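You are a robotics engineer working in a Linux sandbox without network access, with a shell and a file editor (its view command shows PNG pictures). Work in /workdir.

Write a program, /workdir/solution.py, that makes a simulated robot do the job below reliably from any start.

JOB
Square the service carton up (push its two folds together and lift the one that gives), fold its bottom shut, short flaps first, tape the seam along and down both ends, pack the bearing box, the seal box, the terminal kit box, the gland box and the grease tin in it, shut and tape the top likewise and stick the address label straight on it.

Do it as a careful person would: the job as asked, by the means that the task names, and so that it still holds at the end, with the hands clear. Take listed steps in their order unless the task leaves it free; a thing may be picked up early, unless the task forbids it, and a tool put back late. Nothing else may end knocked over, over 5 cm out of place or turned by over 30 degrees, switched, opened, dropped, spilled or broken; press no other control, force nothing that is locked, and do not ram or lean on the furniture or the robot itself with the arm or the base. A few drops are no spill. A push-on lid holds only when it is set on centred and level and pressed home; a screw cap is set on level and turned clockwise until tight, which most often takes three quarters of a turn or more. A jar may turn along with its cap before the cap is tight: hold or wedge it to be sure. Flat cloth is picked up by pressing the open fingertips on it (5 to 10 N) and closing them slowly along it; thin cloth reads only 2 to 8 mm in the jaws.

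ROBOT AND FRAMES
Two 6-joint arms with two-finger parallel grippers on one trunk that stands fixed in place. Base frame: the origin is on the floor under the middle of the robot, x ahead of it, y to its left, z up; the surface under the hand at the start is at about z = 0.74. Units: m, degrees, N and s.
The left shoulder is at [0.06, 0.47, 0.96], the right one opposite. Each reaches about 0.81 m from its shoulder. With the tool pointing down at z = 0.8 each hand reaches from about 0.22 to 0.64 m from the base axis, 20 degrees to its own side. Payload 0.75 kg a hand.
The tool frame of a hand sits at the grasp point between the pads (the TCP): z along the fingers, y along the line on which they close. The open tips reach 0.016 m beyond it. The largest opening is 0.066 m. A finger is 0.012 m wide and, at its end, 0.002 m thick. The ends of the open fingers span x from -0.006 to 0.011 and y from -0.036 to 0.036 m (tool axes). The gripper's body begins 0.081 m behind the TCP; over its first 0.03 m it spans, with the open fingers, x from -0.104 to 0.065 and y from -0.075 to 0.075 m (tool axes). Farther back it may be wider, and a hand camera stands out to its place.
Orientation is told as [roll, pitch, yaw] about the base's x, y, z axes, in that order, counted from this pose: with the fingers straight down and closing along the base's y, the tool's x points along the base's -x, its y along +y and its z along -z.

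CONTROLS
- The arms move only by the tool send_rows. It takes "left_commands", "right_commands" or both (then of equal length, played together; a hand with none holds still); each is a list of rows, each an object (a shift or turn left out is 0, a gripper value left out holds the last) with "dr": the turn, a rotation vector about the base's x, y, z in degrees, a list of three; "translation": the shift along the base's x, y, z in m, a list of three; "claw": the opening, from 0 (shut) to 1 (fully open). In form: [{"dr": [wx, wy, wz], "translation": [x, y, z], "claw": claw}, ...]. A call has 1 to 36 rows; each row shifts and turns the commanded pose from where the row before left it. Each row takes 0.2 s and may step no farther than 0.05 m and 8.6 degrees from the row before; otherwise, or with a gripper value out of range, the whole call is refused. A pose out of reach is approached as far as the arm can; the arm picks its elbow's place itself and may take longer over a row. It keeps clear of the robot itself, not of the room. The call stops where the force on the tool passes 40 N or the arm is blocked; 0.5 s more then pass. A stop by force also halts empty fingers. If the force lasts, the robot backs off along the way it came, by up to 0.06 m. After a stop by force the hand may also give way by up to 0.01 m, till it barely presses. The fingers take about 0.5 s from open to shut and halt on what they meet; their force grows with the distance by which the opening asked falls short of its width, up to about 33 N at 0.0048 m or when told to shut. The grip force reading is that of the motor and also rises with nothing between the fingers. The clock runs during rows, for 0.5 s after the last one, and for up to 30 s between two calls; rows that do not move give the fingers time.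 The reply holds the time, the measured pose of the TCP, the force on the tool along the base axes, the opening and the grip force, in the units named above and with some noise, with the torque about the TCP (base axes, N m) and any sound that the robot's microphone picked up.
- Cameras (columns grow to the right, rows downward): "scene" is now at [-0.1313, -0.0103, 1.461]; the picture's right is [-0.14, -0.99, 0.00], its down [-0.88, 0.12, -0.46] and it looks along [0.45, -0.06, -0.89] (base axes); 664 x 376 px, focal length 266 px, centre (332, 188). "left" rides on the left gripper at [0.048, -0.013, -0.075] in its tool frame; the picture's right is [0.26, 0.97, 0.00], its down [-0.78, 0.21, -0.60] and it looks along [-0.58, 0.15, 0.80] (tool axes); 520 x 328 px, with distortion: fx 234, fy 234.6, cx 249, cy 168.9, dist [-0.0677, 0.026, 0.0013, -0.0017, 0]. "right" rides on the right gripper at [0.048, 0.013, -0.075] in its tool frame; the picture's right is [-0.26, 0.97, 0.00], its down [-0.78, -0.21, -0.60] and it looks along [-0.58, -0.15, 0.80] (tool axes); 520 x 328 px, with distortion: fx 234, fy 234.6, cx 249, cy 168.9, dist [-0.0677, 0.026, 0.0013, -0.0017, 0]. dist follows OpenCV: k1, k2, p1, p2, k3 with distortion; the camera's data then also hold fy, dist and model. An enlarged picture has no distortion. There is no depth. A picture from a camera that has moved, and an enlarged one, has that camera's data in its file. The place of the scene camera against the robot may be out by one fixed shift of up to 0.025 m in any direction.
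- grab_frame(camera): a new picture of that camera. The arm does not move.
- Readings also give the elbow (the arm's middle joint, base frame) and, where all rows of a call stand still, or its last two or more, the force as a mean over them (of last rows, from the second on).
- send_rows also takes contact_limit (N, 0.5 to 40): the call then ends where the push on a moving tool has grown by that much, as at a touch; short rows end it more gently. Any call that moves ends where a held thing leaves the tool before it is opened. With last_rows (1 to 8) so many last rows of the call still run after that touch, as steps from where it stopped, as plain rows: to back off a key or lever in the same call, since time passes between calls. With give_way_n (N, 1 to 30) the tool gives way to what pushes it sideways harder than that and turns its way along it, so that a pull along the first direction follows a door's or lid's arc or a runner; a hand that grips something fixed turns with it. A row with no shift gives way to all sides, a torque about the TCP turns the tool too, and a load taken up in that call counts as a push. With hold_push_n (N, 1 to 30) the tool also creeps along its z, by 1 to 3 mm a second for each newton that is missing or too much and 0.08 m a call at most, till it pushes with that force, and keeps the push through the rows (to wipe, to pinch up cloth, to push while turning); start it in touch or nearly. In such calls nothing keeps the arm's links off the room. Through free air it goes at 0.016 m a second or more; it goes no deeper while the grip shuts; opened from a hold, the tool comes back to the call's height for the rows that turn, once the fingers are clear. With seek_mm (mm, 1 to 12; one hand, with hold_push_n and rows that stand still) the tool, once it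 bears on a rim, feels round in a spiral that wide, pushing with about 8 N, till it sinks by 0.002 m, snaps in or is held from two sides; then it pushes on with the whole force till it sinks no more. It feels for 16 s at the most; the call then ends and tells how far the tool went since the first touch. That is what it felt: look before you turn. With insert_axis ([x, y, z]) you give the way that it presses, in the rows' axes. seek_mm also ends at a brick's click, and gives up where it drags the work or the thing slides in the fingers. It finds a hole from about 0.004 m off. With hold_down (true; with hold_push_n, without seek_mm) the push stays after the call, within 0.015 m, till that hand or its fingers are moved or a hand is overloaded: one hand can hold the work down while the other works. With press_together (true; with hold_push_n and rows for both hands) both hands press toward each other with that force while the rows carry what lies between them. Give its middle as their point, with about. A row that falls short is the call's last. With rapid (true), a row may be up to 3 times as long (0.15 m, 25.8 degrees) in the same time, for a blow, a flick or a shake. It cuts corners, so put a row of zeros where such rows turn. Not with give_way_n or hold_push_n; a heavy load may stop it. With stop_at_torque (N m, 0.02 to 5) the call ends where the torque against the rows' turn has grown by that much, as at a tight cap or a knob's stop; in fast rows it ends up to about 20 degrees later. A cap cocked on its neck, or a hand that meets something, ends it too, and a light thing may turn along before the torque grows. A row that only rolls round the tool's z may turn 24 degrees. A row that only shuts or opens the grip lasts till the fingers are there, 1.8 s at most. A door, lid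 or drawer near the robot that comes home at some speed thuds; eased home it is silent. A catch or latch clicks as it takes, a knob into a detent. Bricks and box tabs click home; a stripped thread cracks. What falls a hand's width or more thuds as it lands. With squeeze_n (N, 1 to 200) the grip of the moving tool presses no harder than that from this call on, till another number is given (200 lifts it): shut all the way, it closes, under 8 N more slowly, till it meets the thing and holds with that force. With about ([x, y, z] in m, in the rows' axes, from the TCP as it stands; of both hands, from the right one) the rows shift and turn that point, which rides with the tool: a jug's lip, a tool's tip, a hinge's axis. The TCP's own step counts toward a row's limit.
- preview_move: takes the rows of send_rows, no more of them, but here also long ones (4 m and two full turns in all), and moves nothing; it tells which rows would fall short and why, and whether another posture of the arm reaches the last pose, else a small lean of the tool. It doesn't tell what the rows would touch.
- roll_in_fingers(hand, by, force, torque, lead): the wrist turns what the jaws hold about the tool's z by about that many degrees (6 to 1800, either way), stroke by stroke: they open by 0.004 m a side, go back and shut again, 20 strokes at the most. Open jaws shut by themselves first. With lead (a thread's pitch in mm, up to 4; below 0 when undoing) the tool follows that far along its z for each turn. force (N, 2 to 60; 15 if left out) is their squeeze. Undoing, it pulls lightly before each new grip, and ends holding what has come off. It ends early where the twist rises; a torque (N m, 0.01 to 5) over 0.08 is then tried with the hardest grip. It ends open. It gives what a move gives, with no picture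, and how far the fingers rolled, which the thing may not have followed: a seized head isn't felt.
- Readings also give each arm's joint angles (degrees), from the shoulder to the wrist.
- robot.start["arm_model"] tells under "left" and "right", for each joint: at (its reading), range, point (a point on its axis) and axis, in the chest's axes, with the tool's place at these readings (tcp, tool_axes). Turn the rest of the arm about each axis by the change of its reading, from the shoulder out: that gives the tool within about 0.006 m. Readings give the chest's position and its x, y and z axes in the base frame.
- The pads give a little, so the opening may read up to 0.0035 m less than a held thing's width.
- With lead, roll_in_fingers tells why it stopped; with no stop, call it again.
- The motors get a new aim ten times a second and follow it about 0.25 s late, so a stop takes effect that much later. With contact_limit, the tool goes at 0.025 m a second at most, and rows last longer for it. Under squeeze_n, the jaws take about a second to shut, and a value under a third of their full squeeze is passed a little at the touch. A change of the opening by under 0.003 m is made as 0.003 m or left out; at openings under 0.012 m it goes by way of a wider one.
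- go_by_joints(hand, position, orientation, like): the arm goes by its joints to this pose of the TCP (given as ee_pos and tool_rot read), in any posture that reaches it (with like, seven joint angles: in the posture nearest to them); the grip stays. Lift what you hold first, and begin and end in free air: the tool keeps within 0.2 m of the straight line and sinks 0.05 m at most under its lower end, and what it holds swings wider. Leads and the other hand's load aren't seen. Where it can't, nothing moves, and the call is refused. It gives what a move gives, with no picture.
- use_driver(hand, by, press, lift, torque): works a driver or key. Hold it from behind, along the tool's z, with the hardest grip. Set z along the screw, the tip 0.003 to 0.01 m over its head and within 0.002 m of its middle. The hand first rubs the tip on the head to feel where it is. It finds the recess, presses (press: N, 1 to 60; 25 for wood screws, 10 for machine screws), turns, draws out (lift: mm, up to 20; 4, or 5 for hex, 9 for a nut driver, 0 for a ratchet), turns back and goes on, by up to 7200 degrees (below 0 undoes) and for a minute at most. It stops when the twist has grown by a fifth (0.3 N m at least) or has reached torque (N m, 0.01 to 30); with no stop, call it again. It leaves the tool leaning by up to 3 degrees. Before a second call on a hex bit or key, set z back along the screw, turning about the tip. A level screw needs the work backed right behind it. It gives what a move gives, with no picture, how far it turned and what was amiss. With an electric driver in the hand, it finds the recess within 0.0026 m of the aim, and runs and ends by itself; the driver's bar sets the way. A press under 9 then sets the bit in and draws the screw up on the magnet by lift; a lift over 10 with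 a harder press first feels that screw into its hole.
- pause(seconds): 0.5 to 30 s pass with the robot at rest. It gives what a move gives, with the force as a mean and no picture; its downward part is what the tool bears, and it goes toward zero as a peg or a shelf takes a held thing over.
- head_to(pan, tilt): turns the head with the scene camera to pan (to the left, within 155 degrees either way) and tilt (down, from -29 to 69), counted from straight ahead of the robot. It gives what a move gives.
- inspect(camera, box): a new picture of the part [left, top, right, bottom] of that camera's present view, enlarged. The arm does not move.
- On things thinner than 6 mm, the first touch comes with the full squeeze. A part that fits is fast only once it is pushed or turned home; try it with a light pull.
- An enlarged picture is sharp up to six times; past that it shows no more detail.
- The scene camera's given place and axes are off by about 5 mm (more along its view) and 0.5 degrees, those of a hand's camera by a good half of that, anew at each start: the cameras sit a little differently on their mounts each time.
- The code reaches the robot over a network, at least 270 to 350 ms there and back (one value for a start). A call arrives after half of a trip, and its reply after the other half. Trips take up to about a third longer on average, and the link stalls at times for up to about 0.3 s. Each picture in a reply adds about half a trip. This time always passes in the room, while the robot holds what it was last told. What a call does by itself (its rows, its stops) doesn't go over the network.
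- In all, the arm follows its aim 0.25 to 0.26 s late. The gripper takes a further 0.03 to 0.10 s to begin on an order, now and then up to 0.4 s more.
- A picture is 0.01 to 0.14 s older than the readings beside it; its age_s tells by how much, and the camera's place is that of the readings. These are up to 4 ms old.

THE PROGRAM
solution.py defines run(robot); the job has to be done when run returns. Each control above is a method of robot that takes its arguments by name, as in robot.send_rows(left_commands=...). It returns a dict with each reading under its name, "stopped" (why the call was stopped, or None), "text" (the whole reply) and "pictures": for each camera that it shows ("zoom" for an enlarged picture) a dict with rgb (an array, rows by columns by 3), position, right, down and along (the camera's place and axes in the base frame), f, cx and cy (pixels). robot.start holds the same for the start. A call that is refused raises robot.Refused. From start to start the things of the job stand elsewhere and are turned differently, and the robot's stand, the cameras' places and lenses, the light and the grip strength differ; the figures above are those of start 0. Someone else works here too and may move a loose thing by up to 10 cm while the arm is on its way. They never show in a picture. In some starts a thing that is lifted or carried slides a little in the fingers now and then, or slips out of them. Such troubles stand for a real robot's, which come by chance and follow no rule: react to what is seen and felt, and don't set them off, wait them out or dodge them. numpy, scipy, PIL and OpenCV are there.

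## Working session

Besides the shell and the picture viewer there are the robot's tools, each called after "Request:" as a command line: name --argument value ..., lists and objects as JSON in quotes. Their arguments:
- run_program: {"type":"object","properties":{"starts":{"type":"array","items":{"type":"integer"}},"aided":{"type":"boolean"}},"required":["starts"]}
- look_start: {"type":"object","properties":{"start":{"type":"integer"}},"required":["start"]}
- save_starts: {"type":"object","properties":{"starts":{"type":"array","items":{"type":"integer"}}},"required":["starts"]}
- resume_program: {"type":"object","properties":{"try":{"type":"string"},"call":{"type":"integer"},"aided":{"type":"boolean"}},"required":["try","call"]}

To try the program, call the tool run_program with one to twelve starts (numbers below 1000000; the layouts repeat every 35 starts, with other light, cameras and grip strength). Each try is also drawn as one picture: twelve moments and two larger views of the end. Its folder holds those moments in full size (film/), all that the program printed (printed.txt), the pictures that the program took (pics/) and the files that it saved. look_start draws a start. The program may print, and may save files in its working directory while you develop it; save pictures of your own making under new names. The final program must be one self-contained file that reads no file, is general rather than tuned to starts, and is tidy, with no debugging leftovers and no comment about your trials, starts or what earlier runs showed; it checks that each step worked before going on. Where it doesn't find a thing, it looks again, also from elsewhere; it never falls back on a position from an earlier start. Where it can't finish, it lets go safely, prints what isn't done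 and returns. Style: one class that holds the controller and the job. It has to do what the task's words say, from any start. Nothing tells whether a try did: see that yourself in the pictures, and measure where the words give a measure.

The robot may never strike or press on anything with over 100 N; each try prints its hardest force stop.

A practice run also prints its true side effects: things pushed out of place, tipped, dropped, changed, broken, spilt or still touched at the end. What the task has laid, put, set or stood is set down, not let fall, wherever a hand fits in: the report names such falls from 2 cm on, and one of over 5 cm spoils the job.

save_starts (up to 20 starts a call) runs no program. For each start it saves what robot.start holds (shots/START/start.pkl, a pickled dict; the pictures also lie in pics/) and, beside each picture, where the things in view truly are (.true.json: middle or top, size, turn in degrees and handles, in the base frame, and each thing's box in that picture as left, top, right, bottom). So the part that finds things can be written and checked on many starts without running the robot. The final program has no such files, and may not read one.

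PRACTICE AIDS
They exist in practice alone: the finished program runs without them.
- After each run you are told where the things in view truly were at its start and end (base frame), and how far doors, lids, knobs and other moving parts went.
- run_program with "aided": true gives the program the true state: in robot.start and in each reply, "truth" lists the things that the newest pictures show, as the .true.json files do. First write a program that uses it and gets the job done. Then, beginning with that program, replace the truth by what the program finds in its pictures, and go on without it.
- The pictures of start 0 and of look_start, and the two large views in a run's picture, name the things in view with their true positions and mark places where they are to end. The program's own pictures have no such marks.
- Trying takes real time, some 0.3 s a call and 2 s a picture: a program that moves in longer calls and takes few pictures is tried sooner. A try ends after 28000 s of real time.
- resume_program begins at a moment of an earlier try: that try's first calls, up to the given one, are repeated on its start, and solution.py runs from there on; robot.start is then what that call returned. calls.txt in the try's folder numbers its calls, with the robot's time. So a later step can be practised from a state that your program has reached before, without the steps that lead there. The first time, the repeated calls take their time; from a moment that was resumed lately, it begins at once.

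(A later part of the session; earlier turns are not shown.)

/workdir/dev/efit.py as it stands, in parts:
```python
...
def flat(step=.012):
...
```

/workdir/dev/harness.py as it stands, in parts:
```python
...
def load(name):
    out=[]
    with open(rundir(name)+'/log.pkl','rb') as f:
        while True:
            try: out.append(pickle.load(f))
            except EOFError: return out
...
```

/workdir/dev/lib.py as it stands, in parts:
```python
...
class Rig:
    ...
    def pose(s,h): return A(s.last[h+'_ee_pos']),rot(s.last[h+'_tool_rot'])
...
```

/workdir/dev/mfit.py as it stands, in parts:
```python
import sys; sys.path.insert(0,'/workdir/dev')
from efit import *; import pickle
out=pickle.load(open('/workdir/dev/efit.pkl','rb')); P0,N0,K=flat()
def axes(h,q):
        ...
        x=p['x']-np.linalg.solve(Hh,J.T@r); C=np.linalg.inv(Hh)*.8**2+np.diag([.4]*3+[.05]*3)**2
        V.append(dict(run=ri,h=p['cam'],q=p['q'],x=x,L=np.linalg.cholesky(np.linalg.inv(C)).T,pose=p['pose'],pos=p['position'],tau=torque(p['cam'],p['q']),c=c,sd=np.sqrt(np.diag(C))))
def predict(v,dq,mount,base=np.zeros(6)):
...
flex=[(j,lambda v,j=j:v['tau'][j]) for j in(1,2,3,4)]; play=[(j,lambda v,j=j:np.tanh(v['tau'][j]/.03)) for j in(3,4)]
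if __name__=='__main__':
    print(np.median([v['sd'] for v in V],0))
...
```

```bash
cd /workdir; mkdir -p src; cat > src/00_head.py <<'E'
"""Erects, packs, tapes and labels the service carton.

A pose is (position, rotation matrix) in the base frame; a waypoint adds the wrench that the hand is to
exert there. Lengths are in metres, angles in degrees. The carton's axes are u (along the seam),
w (across it) and up.
"""
import cv2
import numpy as np
from scipy.ndimage import gaussian_filter1d
from scipy.optimize import least_squares
from scipy.spatial.transform import Rotation


def vec(*values):
    return np.array(values[0] if len(values) == 1 else values, float)


X, Y, Z = np.eye(3)
ZERO = np.zeros(3)
DOWN = np.diag([-1., 1., -1.])
LEFT, RIGHT = HANDS = ('left', 'right')
SIDE = {LEFT: 1, RIGHT: -1}
BENCH = 0.74

JOINT_LOW = vec(-175, -104, 2, -175, 1, -175)
JOINT_HIGH = vec(175, 70, 178, 175, 126, 175)
STIFFNESS = vec(78, 180, 180, 50, 50, 20)           # N m per radian
UPPER_ARM, FOREARM, HAND_LENGTH = vec(.06, 0, .3), .3, .1998
EASY_REACH = .565                                   # farther from the shoulder the force reading is unusable
OPENING = .066
TIP = vec(0, 0, .016)
HULL = vec([(x, y * s, z) for s in (-1, 1) for x, y, z in (
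    (0, .036, .016), (.022, .075, -.072), (-.022, .075, -.072), (.022, .075, -.1), (-.022, .075, -.1),
    (.065, .027, -.065), (.065, .027, -.092), (-.115, .022, -.1), (-.115, .022, -.145),
    (.04, .04, -.22), (-.04, .04, -.22))])
CAMERA_EYE = {hand: vec(.048, -.013 * SIDE[hand], -.075) for hand in HANDS}
CAMERA_VIEW = {hand: vec(-.58, .15 * SIDE[hand], .8) for hand in HANDS}


def unit(v):
    return v / np.linalg.norm(v, axis=-1, keepdims=True)


def cos_sin(angle):
    return np.cos(np.radians(angle)), np.sin(np.radians(angle))


def bearing(v):
    return np.degrees(np.arctan2(v[1], v[0]))


def wrap(angle, period=360):
    return (angle + period / 2) % period - period / 2


def spin(rotation_vector):
    return cv2.Rodrigues(np.radians(rotation_vector))[0]


def rotvec(matrix):
    return Rotation.from_matrix(matrix).as_rotvec(degrees=True)


def rz(angle):
    return spin(Z * angle)


def aim(heading, lean=0., roll=0.):
    """Fingers leaning from straight down toward a heading, then rolled about themselves."""
    return rz(heading) @ spin(-Y * lean) @ DOWN @ rz(roll)


def at(point, rotation, offset=TIP, force=ZERO):
    """The waypoint that has the tool's point `offset` at `point`, pushing there with `force`."""
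    arm = rotation @ offset
    return point - arm, rotation, np.r_[force, np.cross(arm, force)]


def shifted(pose, by):
    return at(pose[0] + by, pose[1], ZERO)


def blend(a, b, share):
    return (a[0] + (b[0] - a[0]) * share, spin(rotvec(b[1] @ a[1].T) * share) @ a[1],
            *(x + (y - x) * share for x, y in zip(a[2:], b[2:])))


def lowest(pose):
    return pose[0][2] + (HULL @ pose[1][2]).min()


def shoulder(hand):
    return vec(.06, .47 * SIDE[hand], .96)


def stretch(hand, pose):
    """The wrist's distance from the shoulder."""
    return np.linalg.norm(pose[0] - pose[1][:, 2] * HAND_LENGTH - shoulder(hand))


def forward(hand, joints, with_jacobian=False):
    twist = -SIDE[hand] * Z
    point, rotation, hinges = shoulder(hand), np.eye(3), []
    for angle, axis, link in zip(joints, (twist, Y, Y, twist, Y, twist),
                                 (ZERO, UPPER_ARM, Z * FOREARM, ZERO, ZERO, Z * HAND_LENGTH)):
        hinges.append((rotation @ axis, point))
        rotation = rotation @ spin(axis * angle)
        point = point + rotation @ link
    if not with_jacobian:
        return point, rotation
    axes, pivots = map(np.array, zip(*hinges))
    return np.c_[np.cross(axes, point - pivots), axes].T


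def inverse(hand, pose):
    """Joint angles with the elbow up and the wrist bent forward, or None."""
    wrist = pose[0] - pose[1][:, 2] * HAND_LENGTH - shoulder(hand)
    upper, crank = np.linalg.norm(UPPER_ARM), np.arctan2(UPPER_ARM[0], UPPER_ARM[2])
    cosine = (wrist @ wrist - upper ** 2 - FOREARM ** 2) / (2 * upper * FOREARM)
    if abs(cosine) > 1:
        return None
    bend = np.arccos(cosine)
    lift = np.degrees(np.arctan2(np.hypot(*wrist[:2]), wrist[2]) - crank
                      - np.arctan2(FOREARM * np.sin(bend), upper + FOREARM * cosine))
    waist, elbow = bearing(wrist), np.degrees(bend + crank)
    rest = (rz(waist) @ spin(Y * (lift + elbow))).T @ pose[1]
    sign = -SIDE[hand]
    return vec(sign * waist, lift, elbow, sign * bearing(rest[:, 2]), np.degrees(np.arccos(np.clip(rest[2, 2], -1, 1))),
               sign * bearing((-rest[2, 0], rest[2, 1])))


def project(view, points):
    x, y, depth = np.moveaxis((points - view['eye']) @ view['axes'], -1, 0)
    depth = np.maximum(depth, 1e-3)
    x, y = np.clip(x / depth, -2, 2), np.clip(y / depth, -2, 2)
    k1, k2, p1, p2, k3 = view['dist']
    r = x * x + y * y
    gain = 1 + r * (k1 + r * (k2 + r * k3))
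    return view['centre'] + view['focal'] * np.stack([x * gain + 2 * p1 * x * y + p2 * (r + 2 * x * x),
                                                      y * gain + p1 * (r + 2 * y * y) + 2 * p2 * x * y], -1)


def sample(image, pixels):
    """The image's values at these pixels; NaN outside it."""
    grid = pixels.astype('f4').reshape(len(pixels), -1, 2)
    values = cv2.remap(image, grid[..., 0], grid[..., 1], cv2.INTER_LINEAR, borderValue=(np.nan,) * 3)
    return values.reshape(pixels.shape[:-1] + image.shape[2:])


class Trouble(Exception):
    """A step has not worked."""
E
cat > dev/sfit.py <<'E'
import sys; sys.path.insert(0,'/workdir/dev'); exec(open('/workdir/src/00_head.py').read())
import pickle; from efit import flat
np.set_printoptions(precision=2,suppress=True,linewidth=200)
out=pickle.load(open('/workdir/dev/efit.pkl','rb')); P0,N0,K=flat()
G=[]
for ri,(run,(c,Yw,pics)) in enumerate(out.items()):
    for p in pics:
        if p['inl']<55 or (p['cam'] in HANDS and np.abs(p['x'][:3]).max()>25): continue
        v=dict(eye=p['position'],axes=np.stack([p['right'],p['down'],p['along']],1),dist=p.get('dist') if p.get('dist') is not None else np.zeros(5),centre=vec(p['cx'],p['cy']),focal=vec(p['f'],p.get('fy',p['f'])),idx=p['idx'],m=p['m'],n=p['n'],run=ri,cam=p['cam'],c=c,Y=Yw)
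        if p['cam'] in HANDS:
            v['q']=inverse(p['cam'],p['pose']); pp,R=p['pose']; v['le']=R.T@(v['eye']-pp); v['la']=R.T@v['axes']
            if np.abs(v['q']-p['q']).max()>5: v['q']=v['q']+vec(0,0,0,180,0,180); v['q'][4]*=-1
        G.append(v)
def shape(s):
    P=P0+N0*s[K][:,None]*1e-3; left=np.isin(K,(0,2,4)); t=(P0[:,0]+.12)/.17
    P[:,2]+=np.where(left,s[6]*(1-t)+s[7]*t,s[8])*1e-3; return P
def res(v,arm,cp,s):
    if v['cam'] in HANDS:
        p,R=forward(v['cam'],v['q']+arm[:6]); w=dict(v,eye=p+R@(v['le']+arm[6:9]*1e-3),axes=R@spin(arm[9:12])@v['la'])
    else: w=dict(v,eye=v['eye']+arm[6:9]*1e-3,axes=spin(arm[9:12])@v['axes'])
    M=rz(v['Y']+cp[2]); i=v['idx']; P=v['c']+vec(*cp[:2],0)*1e-3+shape(s)[i]@M.T; N=N0[i]@M.T
    d=w['eye']-P; face=np.maximum((d*N).sum(1)/d[:,2],0); P=P+N*(np.minimum(face,1.5)*(s[9]*np.isin(K[i],(0,1,3))+s[10]*(K[i]==2)+s[11]*(K[i]>3))*1e-3)[:,None]
    return ((project(w,P)-v['m'])*v['n']).sum(1)+arm[12]
NS=12; cams=HANDS+('scene',)
def ids(v):
    a=(v['run']*3+cams.index(v['cam'] if v['cam'] in HANDS else 'scene'))*13; return np.r_[a:a+13,117+v['run']*3:120+v['run']*3,126:126+NS]
def solve(sig_s):
    sig=np.r_[np.tile(np.r_[[3]*6,3,3,3,.35,.35,.35,.3,[3]*6,3,3,3,.35,.35,.35,.3,[1]*6,15,15,15,.4,.4,.4,.3],3),np.tile([.4,.4,.3],3),sig_s]; x=np.zeros(len(sig))
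    for it,sc in enumerate((20,10,3,1,.5,.4,.4,.4)):
        Hh=np.diag(1/sig**2); b=-x/sig**2; R=[]
        for v in G:
            k=ids(v); f=lambda y:res(v,y[:13],y[13:16],y[16:]); r=f(x[k]); J=np.stack([(f(x[k]+e*.01)-r)/.01 for e in np.eye(len(k))],1); w=1/(1+(r/sc)**2)/.8**2
            Hh[np.ix_(k,k)]+=J.T@(J*w[:,None]); b[k]-=J.T@(w*r); R.append(r)
        x+=np.linalg.solve(Hh,b)
    print('median',np.median(np.abs(np.concatenate(R))),'shape',x[126:],'carton',x[117:126]); print(x[:117].reshape(9,13)); return x
if __name__=='__main__':
    x=solve([2]*9+[1]*3); pickle.dump(x,open('/workdir/dev/sfit.pkl','wb')); solve([2]*9+[1e-3]*3)
E
time python3 dev/sfit.py
```

```text
median 0.2051330972493036 shape [-1.26  1.87  1.16 -0.09 -1.35  2.14 -0.96 -4.96 -1.1   1.01  5.91  2.9 ] carton [-1.38  2.2   0.55  0.27  0.46  0.16  1.23 -3.24 -1.  ]
[[ -1.18   0.11  -0.6    2.14   3.03  -1.65  -0.73   1.82   2.93  -0.26  -0.15   0.01   0.1 ]
 [  1.16   0.09   0.05  -2.23  -1.05   1.09   5.25   3.04   2.69   0.31   0.    -0.01   0.04]
 [  0.     0.     0.     0.     0.     0.    -8.1  -11.41  -8.67  -0.33   0.21   0.39   0.15]
 [ -0.34  -0.27   0.01   1.39  -0.43  -1.52   3.18   1.69  -0.38  -0.34   0.06  -0.02   0.07]
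 [ -0.93  -0.1   -0.28   1.9    1.05  -1.65   1.56   1.05  -0.96  -0.22  -0.58  -0.01   0.58]
 [  0.     0.     0.     0.     0.     0.     0.75  -9.84 -29.31   0.13  -0.17  -0.06   0.28]
 [  1.81   0.27  -0.54  -2.49  -2.13  -5.35   2.43   3.04  -1.16  -0.48  -0.43   0.01   0.16]
 [  0.2    0.32  -0.32  -2.53   1.42  -2.42   0.54   0.33  -1.42  -0.02  -0.2   -0.06   0.21]
 [  0.     0.     0.     0.     0.     0.    -5.04   2.05 -19.9    0.25   0.02  -0.97   0.15]]
median 0.21839648719889593 shape [-1.34  1.78  1.17 -0.27 -1.13  2.11 -1.82 -5.76 -1.61 -0.    0.    0.  ] carton [-1.48  2.15  0.55  0.32  0.45  0.17  0.91 -3.08 -0.94]
[[ -1.18   0.11  -0.6    2.14   3.03  -1.65  -0.64   1.89   3.12  -0.25  -0.16   0.01   0.23]
 [  1.15   0.11   0.06  -2.23  -1.06   1.09   5.13   3.01   2.72   0.3    0.01  -0.01   0.18]
 [  0.     0.     0.     0.     0.     0.    -6.13 -11.1   -7.59  -0.33   0.36   0.36   0.25]
 [ -0.35  -0.24  -0.01   1.39  -0.43  -1.53   3.11   1.7   -0.41  -0.34   0.07  -0.02   0.21]
 [ -0.94  -0.05  -0.3    1.9    1.05  -1.66   1.62   0.96  -0.82  -0.22  -0.59  -0.01   0.73]
 [  0.     0.     0.     0.     0.     0.     3.14  -8.41 -28.68   0.05  -0.01  -0.1    0.37]
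 [  1.81   0.22  -0.49  -2.48  -2.13  -5.36   2.51   3.39  -1.22  -0.44  -0.44   0.01   0.35]
 [  0.23   0.36  -0.33  -2.54   1.42  -2.45   0.23   0.28  -1.35  -0.02  -0.17  -0.05   0.32]
 [  0.     0.     0.     0.     0.     0.    -3.25   0.48 -18.92   0.34   0.16  -0.93   0.28]]
real	0m42.277s
user	0m41.955s
sys	0m0.176s
```

```bash
cd /workdir; python3 - <<'E'
s=open('dev/sfit.py').read()
s=s.replace("""p,R=forward(v['cam'],v['q']+arm[:6]);""","""q=v['q']+arm[:6]; J=forward(v['cam'],q,True); q=q+arm[21:25]@np.eye(6)[1:5]*np.r_[0,J[2,1:5]]; p,R=forward(v['cam'],q); sh=shoulder(v['cam']); B=spin(vec(*arm[16:18],0))
        R1=rz(-SIDE[v['cam']]*q[0]); p=p+R1@(spin(Y*q[1])@Z*arm[18]+spin(Y*(q[1]+q[2]))@Z*arm[19])*1e-3; p=sh+B@(p-sh)+arm[13:16]*1e-3; R=B@R;""")
s=s.replace("    M=rz(v['Y']","    w['focal']=w['focal']*(1+arm[20]/100)\n    M=rz(v['Y']")
s=s.replace("*13; return np.r_[a:a+13,117+v['run']*3:120+v['run']*3,126:126+NS]","*25; return np.r_[a:a+25,225+v['run']*3:228+v['run']*3,234:234+NS]")
s=s.replace("def solve(sig_s):","def solve(sig_s,ex):").replace(".35,.35,.35,.3,",".35,.35,.35,.3,ex,").replace(".4,.4,.4,.3]",".4,.4,.4,.3,ex]").replace("y[:13],y[13:16],y[16:]","y[:25],y[25:28],y[28:]").replace("x[126:]","x[234:]").replace("x[117:126]","x[225:234]").replace("print(x[:117].reshape(9,13))","print(x[:225].reshape(9,25)[[0,1,3,4,6,7]][:,np.r_[0:3,6:9,13+np.flatnonzero(ex>.01)]])")
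s=s[:s.index("if __name__")]+"""
for name,k,v in(('base',[0,1,2,3,4],[5,5,5,.5,.5]),('links',[5,6],3),('focal',[7],1),('flex',[8,9,10,11],3)):
    ex=np.full(12,1e-4); ex[k]=v; print(name); solve([2]*9+[1e-3]*3,ex)
"""
open('dev/sfit2.py','w').write(s)
E
time python3 dev/sfit2.py
```

```text
baseTraceback (most recent call last):
  File "/workdir/dev/sfit2.py", line 40, in <module>
    ex=np.full(12,1e-4); ex[k]=v; print(name); solve([2]*9+[1e-3]*3,ex)
                                               ~~~~~^^^^^^^^^^^^^^^^^^^
  File "/workdir/dev/sfit2.py", line 34, in solve
    k=ids(v); f=lambda y:res(v,y[:25],y[25:28],y[28:]); r=f(x[k]); J=np.stack([(f(x[k]+e*.01)-r)/.01 for e in np.eye(len(k))],1); w=1/(1+(r/sc)**2)/.8**2
                                                          ~^^^^^^
  File "/workdir/dev/sfit2.py", line 34, in <lambda>
    k=ids(v); f=lambda y:res(v,y[:25],y[25:28],y[28:]); r=f(x[k]); J=np.stack([(f(x[k]+e*.01)-r)/.01 for e in np.eye(len(k))],1); w=1/(1+(r/sc)**2)/.8**2
                         ~~~^^^^^^^^^^^^^^^^^^^^^^^^^^
  File "/workdir/dev/sfit2.py", line 19, in res
    q=v['q']+arm[:6]; J=forward(v['cam'],q,True); q=q+arm[21:25]@np.eye(6)[1:5]*np.r_[0,J[2,1:5]]; p,R=forward(v['cam'],q); sh=shoulder(v['cam']); B=spin(vec(*arm[16:18],0))
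                                                      ~~~~~~~~~~~~~~~~~~~~~~~~~^~~~~~~~~~~~~~~~~~
ValueError: operands could not be broadcast together with shapes (6,) (5,) 

real	0m0.830s
user	0m0.886s
sys	0m0.106s
```

```bash
cd /workdir; sed -i 's/np.r_\[0,J\[2,1:5\]\]/J[2]/' dev/sfit2.py; time python3 dev/sfit2.py
```

```text
base
median 0.17494964813988612 shape [ 0.84  0.81  1.57 -0.02  0.97  1.17 -0.66 -3.49  1.25 -0.    0.    0.  ] carton [-0.04 -0.03  0.26 -0.02 -0.02  0.13  0.01 -0.01 -0.19]
[[-0.75 -0.05 -0.48 -1.    1.38  2.86  7.67  3.56  2.54 -0.3   0.54]
 [ 0.97  0.09  0.01  5.02  3.16  2.99 -1.2   1.32  5.2  -0.4  -0.03]
 [-0.22 -0.31 -0.03  3.24  1.52 -0.34  1.19  3.35  1.43 -0.17  0.22]
 [-0.89 -0.5  -0.14  1.01  1.39 -1.03  1.94  0.43  3.68 -0.04  0.6 ]
 [ 0.87  0.11 -0.58  2.42  3.2  -0.63 -6.65 -0.66  6.23  0.1   0.61]
 [ 0.94  0.35 -0.23  0.58 -0.07 -2.06  5.45  2.17  3.82 -0.44 -0.22]]
links
median 0.21219490170299216 shape [-0.43  1.11  1.22 -0.18 -0.25  1.43 -2.43 -6.22 -2.09 -0.    0.    0.  ] carton [-1.64  0.5   0.49  0.22  1.04  0.24  0.81 -1.81 -0.83]
[[-1.11 -0.02 -0.44 -0.69  1.79  3.24  0.07  1.38]
 [ 1.12  0.16  0.02  5.21  3.36  2.53 -1.23 -0.71]
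 [-0.4  -0.35  0.1   3.1   1.68 -0.92 -1.59 -0.02]
 [-0.83 -0.27 -0.07  1.11  0.97 -0.47  0.17  2.02]
 [ 1.66 -0.15 -0.19  2.27  3.45 -1.57 -2.96  0.49]
 [ 0.35  0.47 -0.42  0.38  0.21 -0.72  1.61  0.63]]
focal
median 0.21839134284743517 shape [-1.38  1.76  1.14 -0.3  -1.19  2.1  -1.84 -5.77 -1.61 -0.    0.    0.  ] carton [-1.53  2.11  0.55  0.3   0.48  0.17  0.93 -3.08 -0.94]
[[-1.18  0.1  -0.58 -1.12  2.05  3.84 -0.19]
 [ 1.16  0.12  0.05  5.55  3.11  1.97  0.24]
 [-0.35 -0.24 -0.02  3.2   1.7  -0.53  0.04]
 [-0.94 -0.05 -0.3   1.6   0.97 -0.83  0.01]
 [ 1.81  0.22 -0.48  2.21  3.45 -0.79 -0.12]
 [ 0.23  0.36 -0.33 -0.07  0.25 -0.73 -0.22]]
flex
median 0.21094643179252354 shape [-1.2   1.69  1.21 -0.22 -0.99  1.99 -1.77 -5.69 -1.51 -0.    0.    0.  ] carton [-2.01  1.17  0.48 -0.21  0.46  0.17  0.52 -2.08 -0.86]
[[-1.09  0.26 -0.53 -0.52  1.86  2.68  0.25  0.36  0.2   0.09]
 [ 1.14 -0.31  0.42  5.14  3.24  2.41 -0.78  0.66 -0.32 -0.45]
 [-0.32 -0.37  0.14  3.12  1.7  -0.61 -0.21  0.32 -0.12 -0.26]
 [-0.92 -0.03 -0.08  1.15  0.89 -0.7   0.31  0.48 -0.59 -0.72]
 [ 1.71 -0.38  0.18  1.87  3.44 -1.49 -0.8   1.27 -0.89 -0.75]
 [ 0.33  0.54 -0.49  0.33  0.41 -1.44  0.24 -0.21  0.45  0.56]]
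real	3m9.586s
user	3m9.572s
sys	0m0.079s
```

```bash
cd /workdir; echo ------; cat src/00_head.py; ls dev src runs | head -150
```

```text
------
"""Erects, packs, tapes and labels the service carton.

A pose is (position, rotation matrix) in the base frame; a waypoint adds the wrench that the hand is to
exert there. Lengths are in metres, angles in degrees. The carton's axes are u (along the seam),
w (across it) and up.
"""
import cv2
import numpy as np
from scipy.ndimage import gaussian_filter1d
from scipy.optimize import least_squares
from scipy.spatial.transform import Rotation


def vec(*values):
    return np.array(values[0] if len(values) == 1 else values, float)


X, Y, Z = np.eye(3)
ZERO = np.zeros(3)
DOWN = np.diag([-1., 1., -1.])
LEFT, RIGHT = HANDS = ('left', 'right')
SIDE = {LEFT: 1, RIGHT: -1}
BENCH = 0.74

JOINT_LOW = vec(-175, -104, 2, -175, 1, -175)
JOINT_HIGH = vec(175, 70, 178, 175, 126, 175)
STIFFNESS = vec(78, 180, 180, 50, 50, 20)           # N m per radian
UPPER_ARM, FOREARM, HAND_LENGTH = vec(.06, 0, .3), .3, .1998
EASY_REACH = .565                                   # farther from the shoulder the force reading is unusable
OPENING = .066
TIP = vec(0, 0, .016)
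HULL = vec([(x, y * s, z) for s in (-1, 1) for x, y, z in (
    (0, .036, .016), (.022, .075, -.072), (-.022, .075, -.072), (.022, .075, -.1), (-.022, .075, -.1),
    (.065, .027, -.065), (.065, .027, -.092), (-.115, .022, -.1), (-.115, .022, -.145),
    (.04, .04, -.22), (-.04, .04, -.22))])
CAMERA_EYE = {hand: vec(.048, -.013 * SIDE[hand], -.075) for hand in HANDS}
CAMERA_VIEW = {hand: vec(-.58, .15 * SIDE[hand], .8) for hand in HANDS}


def unit(v):
    return v / np.linalg.norm(v, axis=-1, keepdims=True)


def cos_sin(angle):
    return np.cos(np.radians(angle)), np.sin(np.radians(angle))


def bearing(v):
    return np.degrees(np.arctan2(v[1], v[0]))


def wrap(angle, period=360):
    return (angle + period / 2) % period - period / 2


def spin(rotation_vector):
    return cv2.Rodrigues(np.radians(rotation_vector))[0]


def rotvec(matrix):
    return Rotation.from_matrix(matrix).as_rotvec(degrees=True)


def rz(angle):
    return spin(Z * angle)


def aim(heading, lean=0., roll=0.):
    """Fingers leaning from straight down toward a heading, then rolled about themselves."""
    return rz(heading) @ spin(-Y * lean) @ DOWN @ rz(roll)


def at(point, rotation, offset=TIP, force=ZERO):
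    """The waypoint that has the tool's point `offset` at `point`, pushing there with `force`."""
    arm = rotation @ offset
    return point - arm, rotation, np.r_[force, np.cross(arm, force)]


def shifted(pose, by):
    return at(pose[0] + by, pose[1], ZERO)


def blend(a, b, share):
    return (a[0] + (b[0] - a[0]) * share, spin(rotvec(b[1] @ a[1].T) * share) @ a[1],
            *(x + (y - x) * share for x, y in zip(a[2:], b[2:])))


def lowest(pose):
    return pose[0][2] + (HULL @ pose[1][2]).min()


def shoulder(hand):
    return vec(.06, .47 * SIDE[hand], .96)


def stretch(hand, pose):
    """The wrist's distance from the shoulder."""
    return np.linalg.norm(pose[0] - pose[1][:, 2] * HAND_LENGTH - shoulder(hand))


def forward(hand, joints, with_jacobian=False):
    twist = -SIDE[hand] * Z
    point, rotation, hinges = shoulder(hand), np.eye(3), []
    for angle, axis, link in zip(joints, (twist, Y, Y, twist, Y, twist),
                                 (ZERO, UPPER_ARM, Z * FOREARM, ZERO, ZERO, Z * HAND_LENGTH)):
        hinges.append((rotation @ axis, point))
        rotation = rotation @ spin(axis * angle)
        point = point + rotation @ link
    if not with_jacobian:
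        return point, rotation
    axes, pivots = map(np.array, zip(*hinges))
    return np.c_[np.cross(axes, point - pivots), axes].T


def inverse(hand, pose):
    """Joint angles with the elbow up and the wrist bent forward, or None."""
    wrist = pose[0] - pose[1][:, 2] * HAND_LENGTH - shoulder(hand)
    upper, crank = np.linalg.norm(UPPER_ARM), np.arctan2(UPPER_ARM[0], UPPER_ARM[2])
    cosine = (wrist @ wrist - upper ** 2 - FOREARM ** 2) / (2 * upper * FOREARM)
    if abs(cosine) > 1:
        return None
    bend = np.arccos(cosine)
    lift = np.degrees(np.arctan2(np.hypot(*wrist[:2]), wrist[2]) - crank
                      - np.arctan2(FOREARM * np.sin(bend), upper + FOREARM * cosine))
    waist, elbow = bearing(wrist), np.degrees(bend + crank)
    rest = (rz(waist) @ spin(Y * (lift + elbow))).T @ pose[1]
    sign = -SIDE[hand]
    return vec(sign * waist, lift, elbow, sign * bearing(rest[:, 2]), np.degrees(np.arccos(np.clip(rest[2, 2], -1, 1))),
               sign * bearing((-rest[2, 0], rest[2, 1])))


def project(view, points):
    x, y, depth = np.moveaxis((points - view['eye']) @ view['axes'], -1, 0)
    depth = np.maximum(depth, 1e-3)
    x, y = np.clip(x / depth, -2, 2), np.clip(y / depth, -2, 2)
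    k1, k2, p1, p2, k3 = view['dist']
    r = x * x + y * y
    gain = 1 + r * (k1 + r * (k2 + r * k3))
    return view['centre'] + view['focal'] * np.stack([x * gain + 2 * p1 * x * y + p2 * (r + 2 * x * x),
                                                      y * gain + p1 * (r + 2 * y * y) + 2 * p2 * x * y], -1)


def sample(image, pixels):
    """The image's values at these pixels; NaN outside it."""
    grid = pixels.astype('f4').reshape(len(pixels), -1, 2)
    values = cv2.remap(image, grid[..., 0], grid[..., 1], cv2.INTER_LINEAR, borderValue=(np.nan,) * 3)
    return values.reshape(pixels.shape[:-1] + image.shape[2:])


class Trouble(Exception):
    """A step has not worked."""
dev:
__pycache__
boxfit.py
c1.py
cam.py
cdata.py
e1.py
e10.py
e10b.py
e11.py
e12.py
e13.py
e14.py
e15.py
e16.py
e17.py
e18.py
e19.py
e2.py
e20.py
e21.py
e22.py
e23.py
e24.py
e25.py
e26.py
e27.py
e28.py
e29.py
e3.py
e4.py
e5.py
e6.py
e7.py
e8.py
e9.py
efit.pkl
efit.py
fit2.py
fitk.py
harness.py
last.sh
lib.py
m0.png
m1.png
mfit.py
mk.py
mont.py
rig.py
sfit.pkl
sfit.py
sfit2.py
v.png

runs:
002_start1
003_start0
005_start0
006_start0
007_start0
008_start0
009_start0
010_start21
011_start21
012_start21
013_start21
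014_start21
015_start21
016_start21
016_start5
016_start8
017_start21
018_start21
019_start21
020_start21
021_start21
022_start21
023_start21
024_start21
025_start21
026_start21
027_start21
028_start21
029_start21
030_start21
031_start21
032_start21
033_start21
034_start21
035_start21
036_start21
037_start21
038_start21
039_start21
040_start21
041_start21
042_start21
043_start21
044_start21
045_start21
046_start21
047_start21
048_start21
049_start21
050_start21
051_start21
052_start21
053_start21
054_start21
055_start21
056_start21
057_start12
057_start21
057_start3
058_start21
059_start21

src:
00_head.py
```

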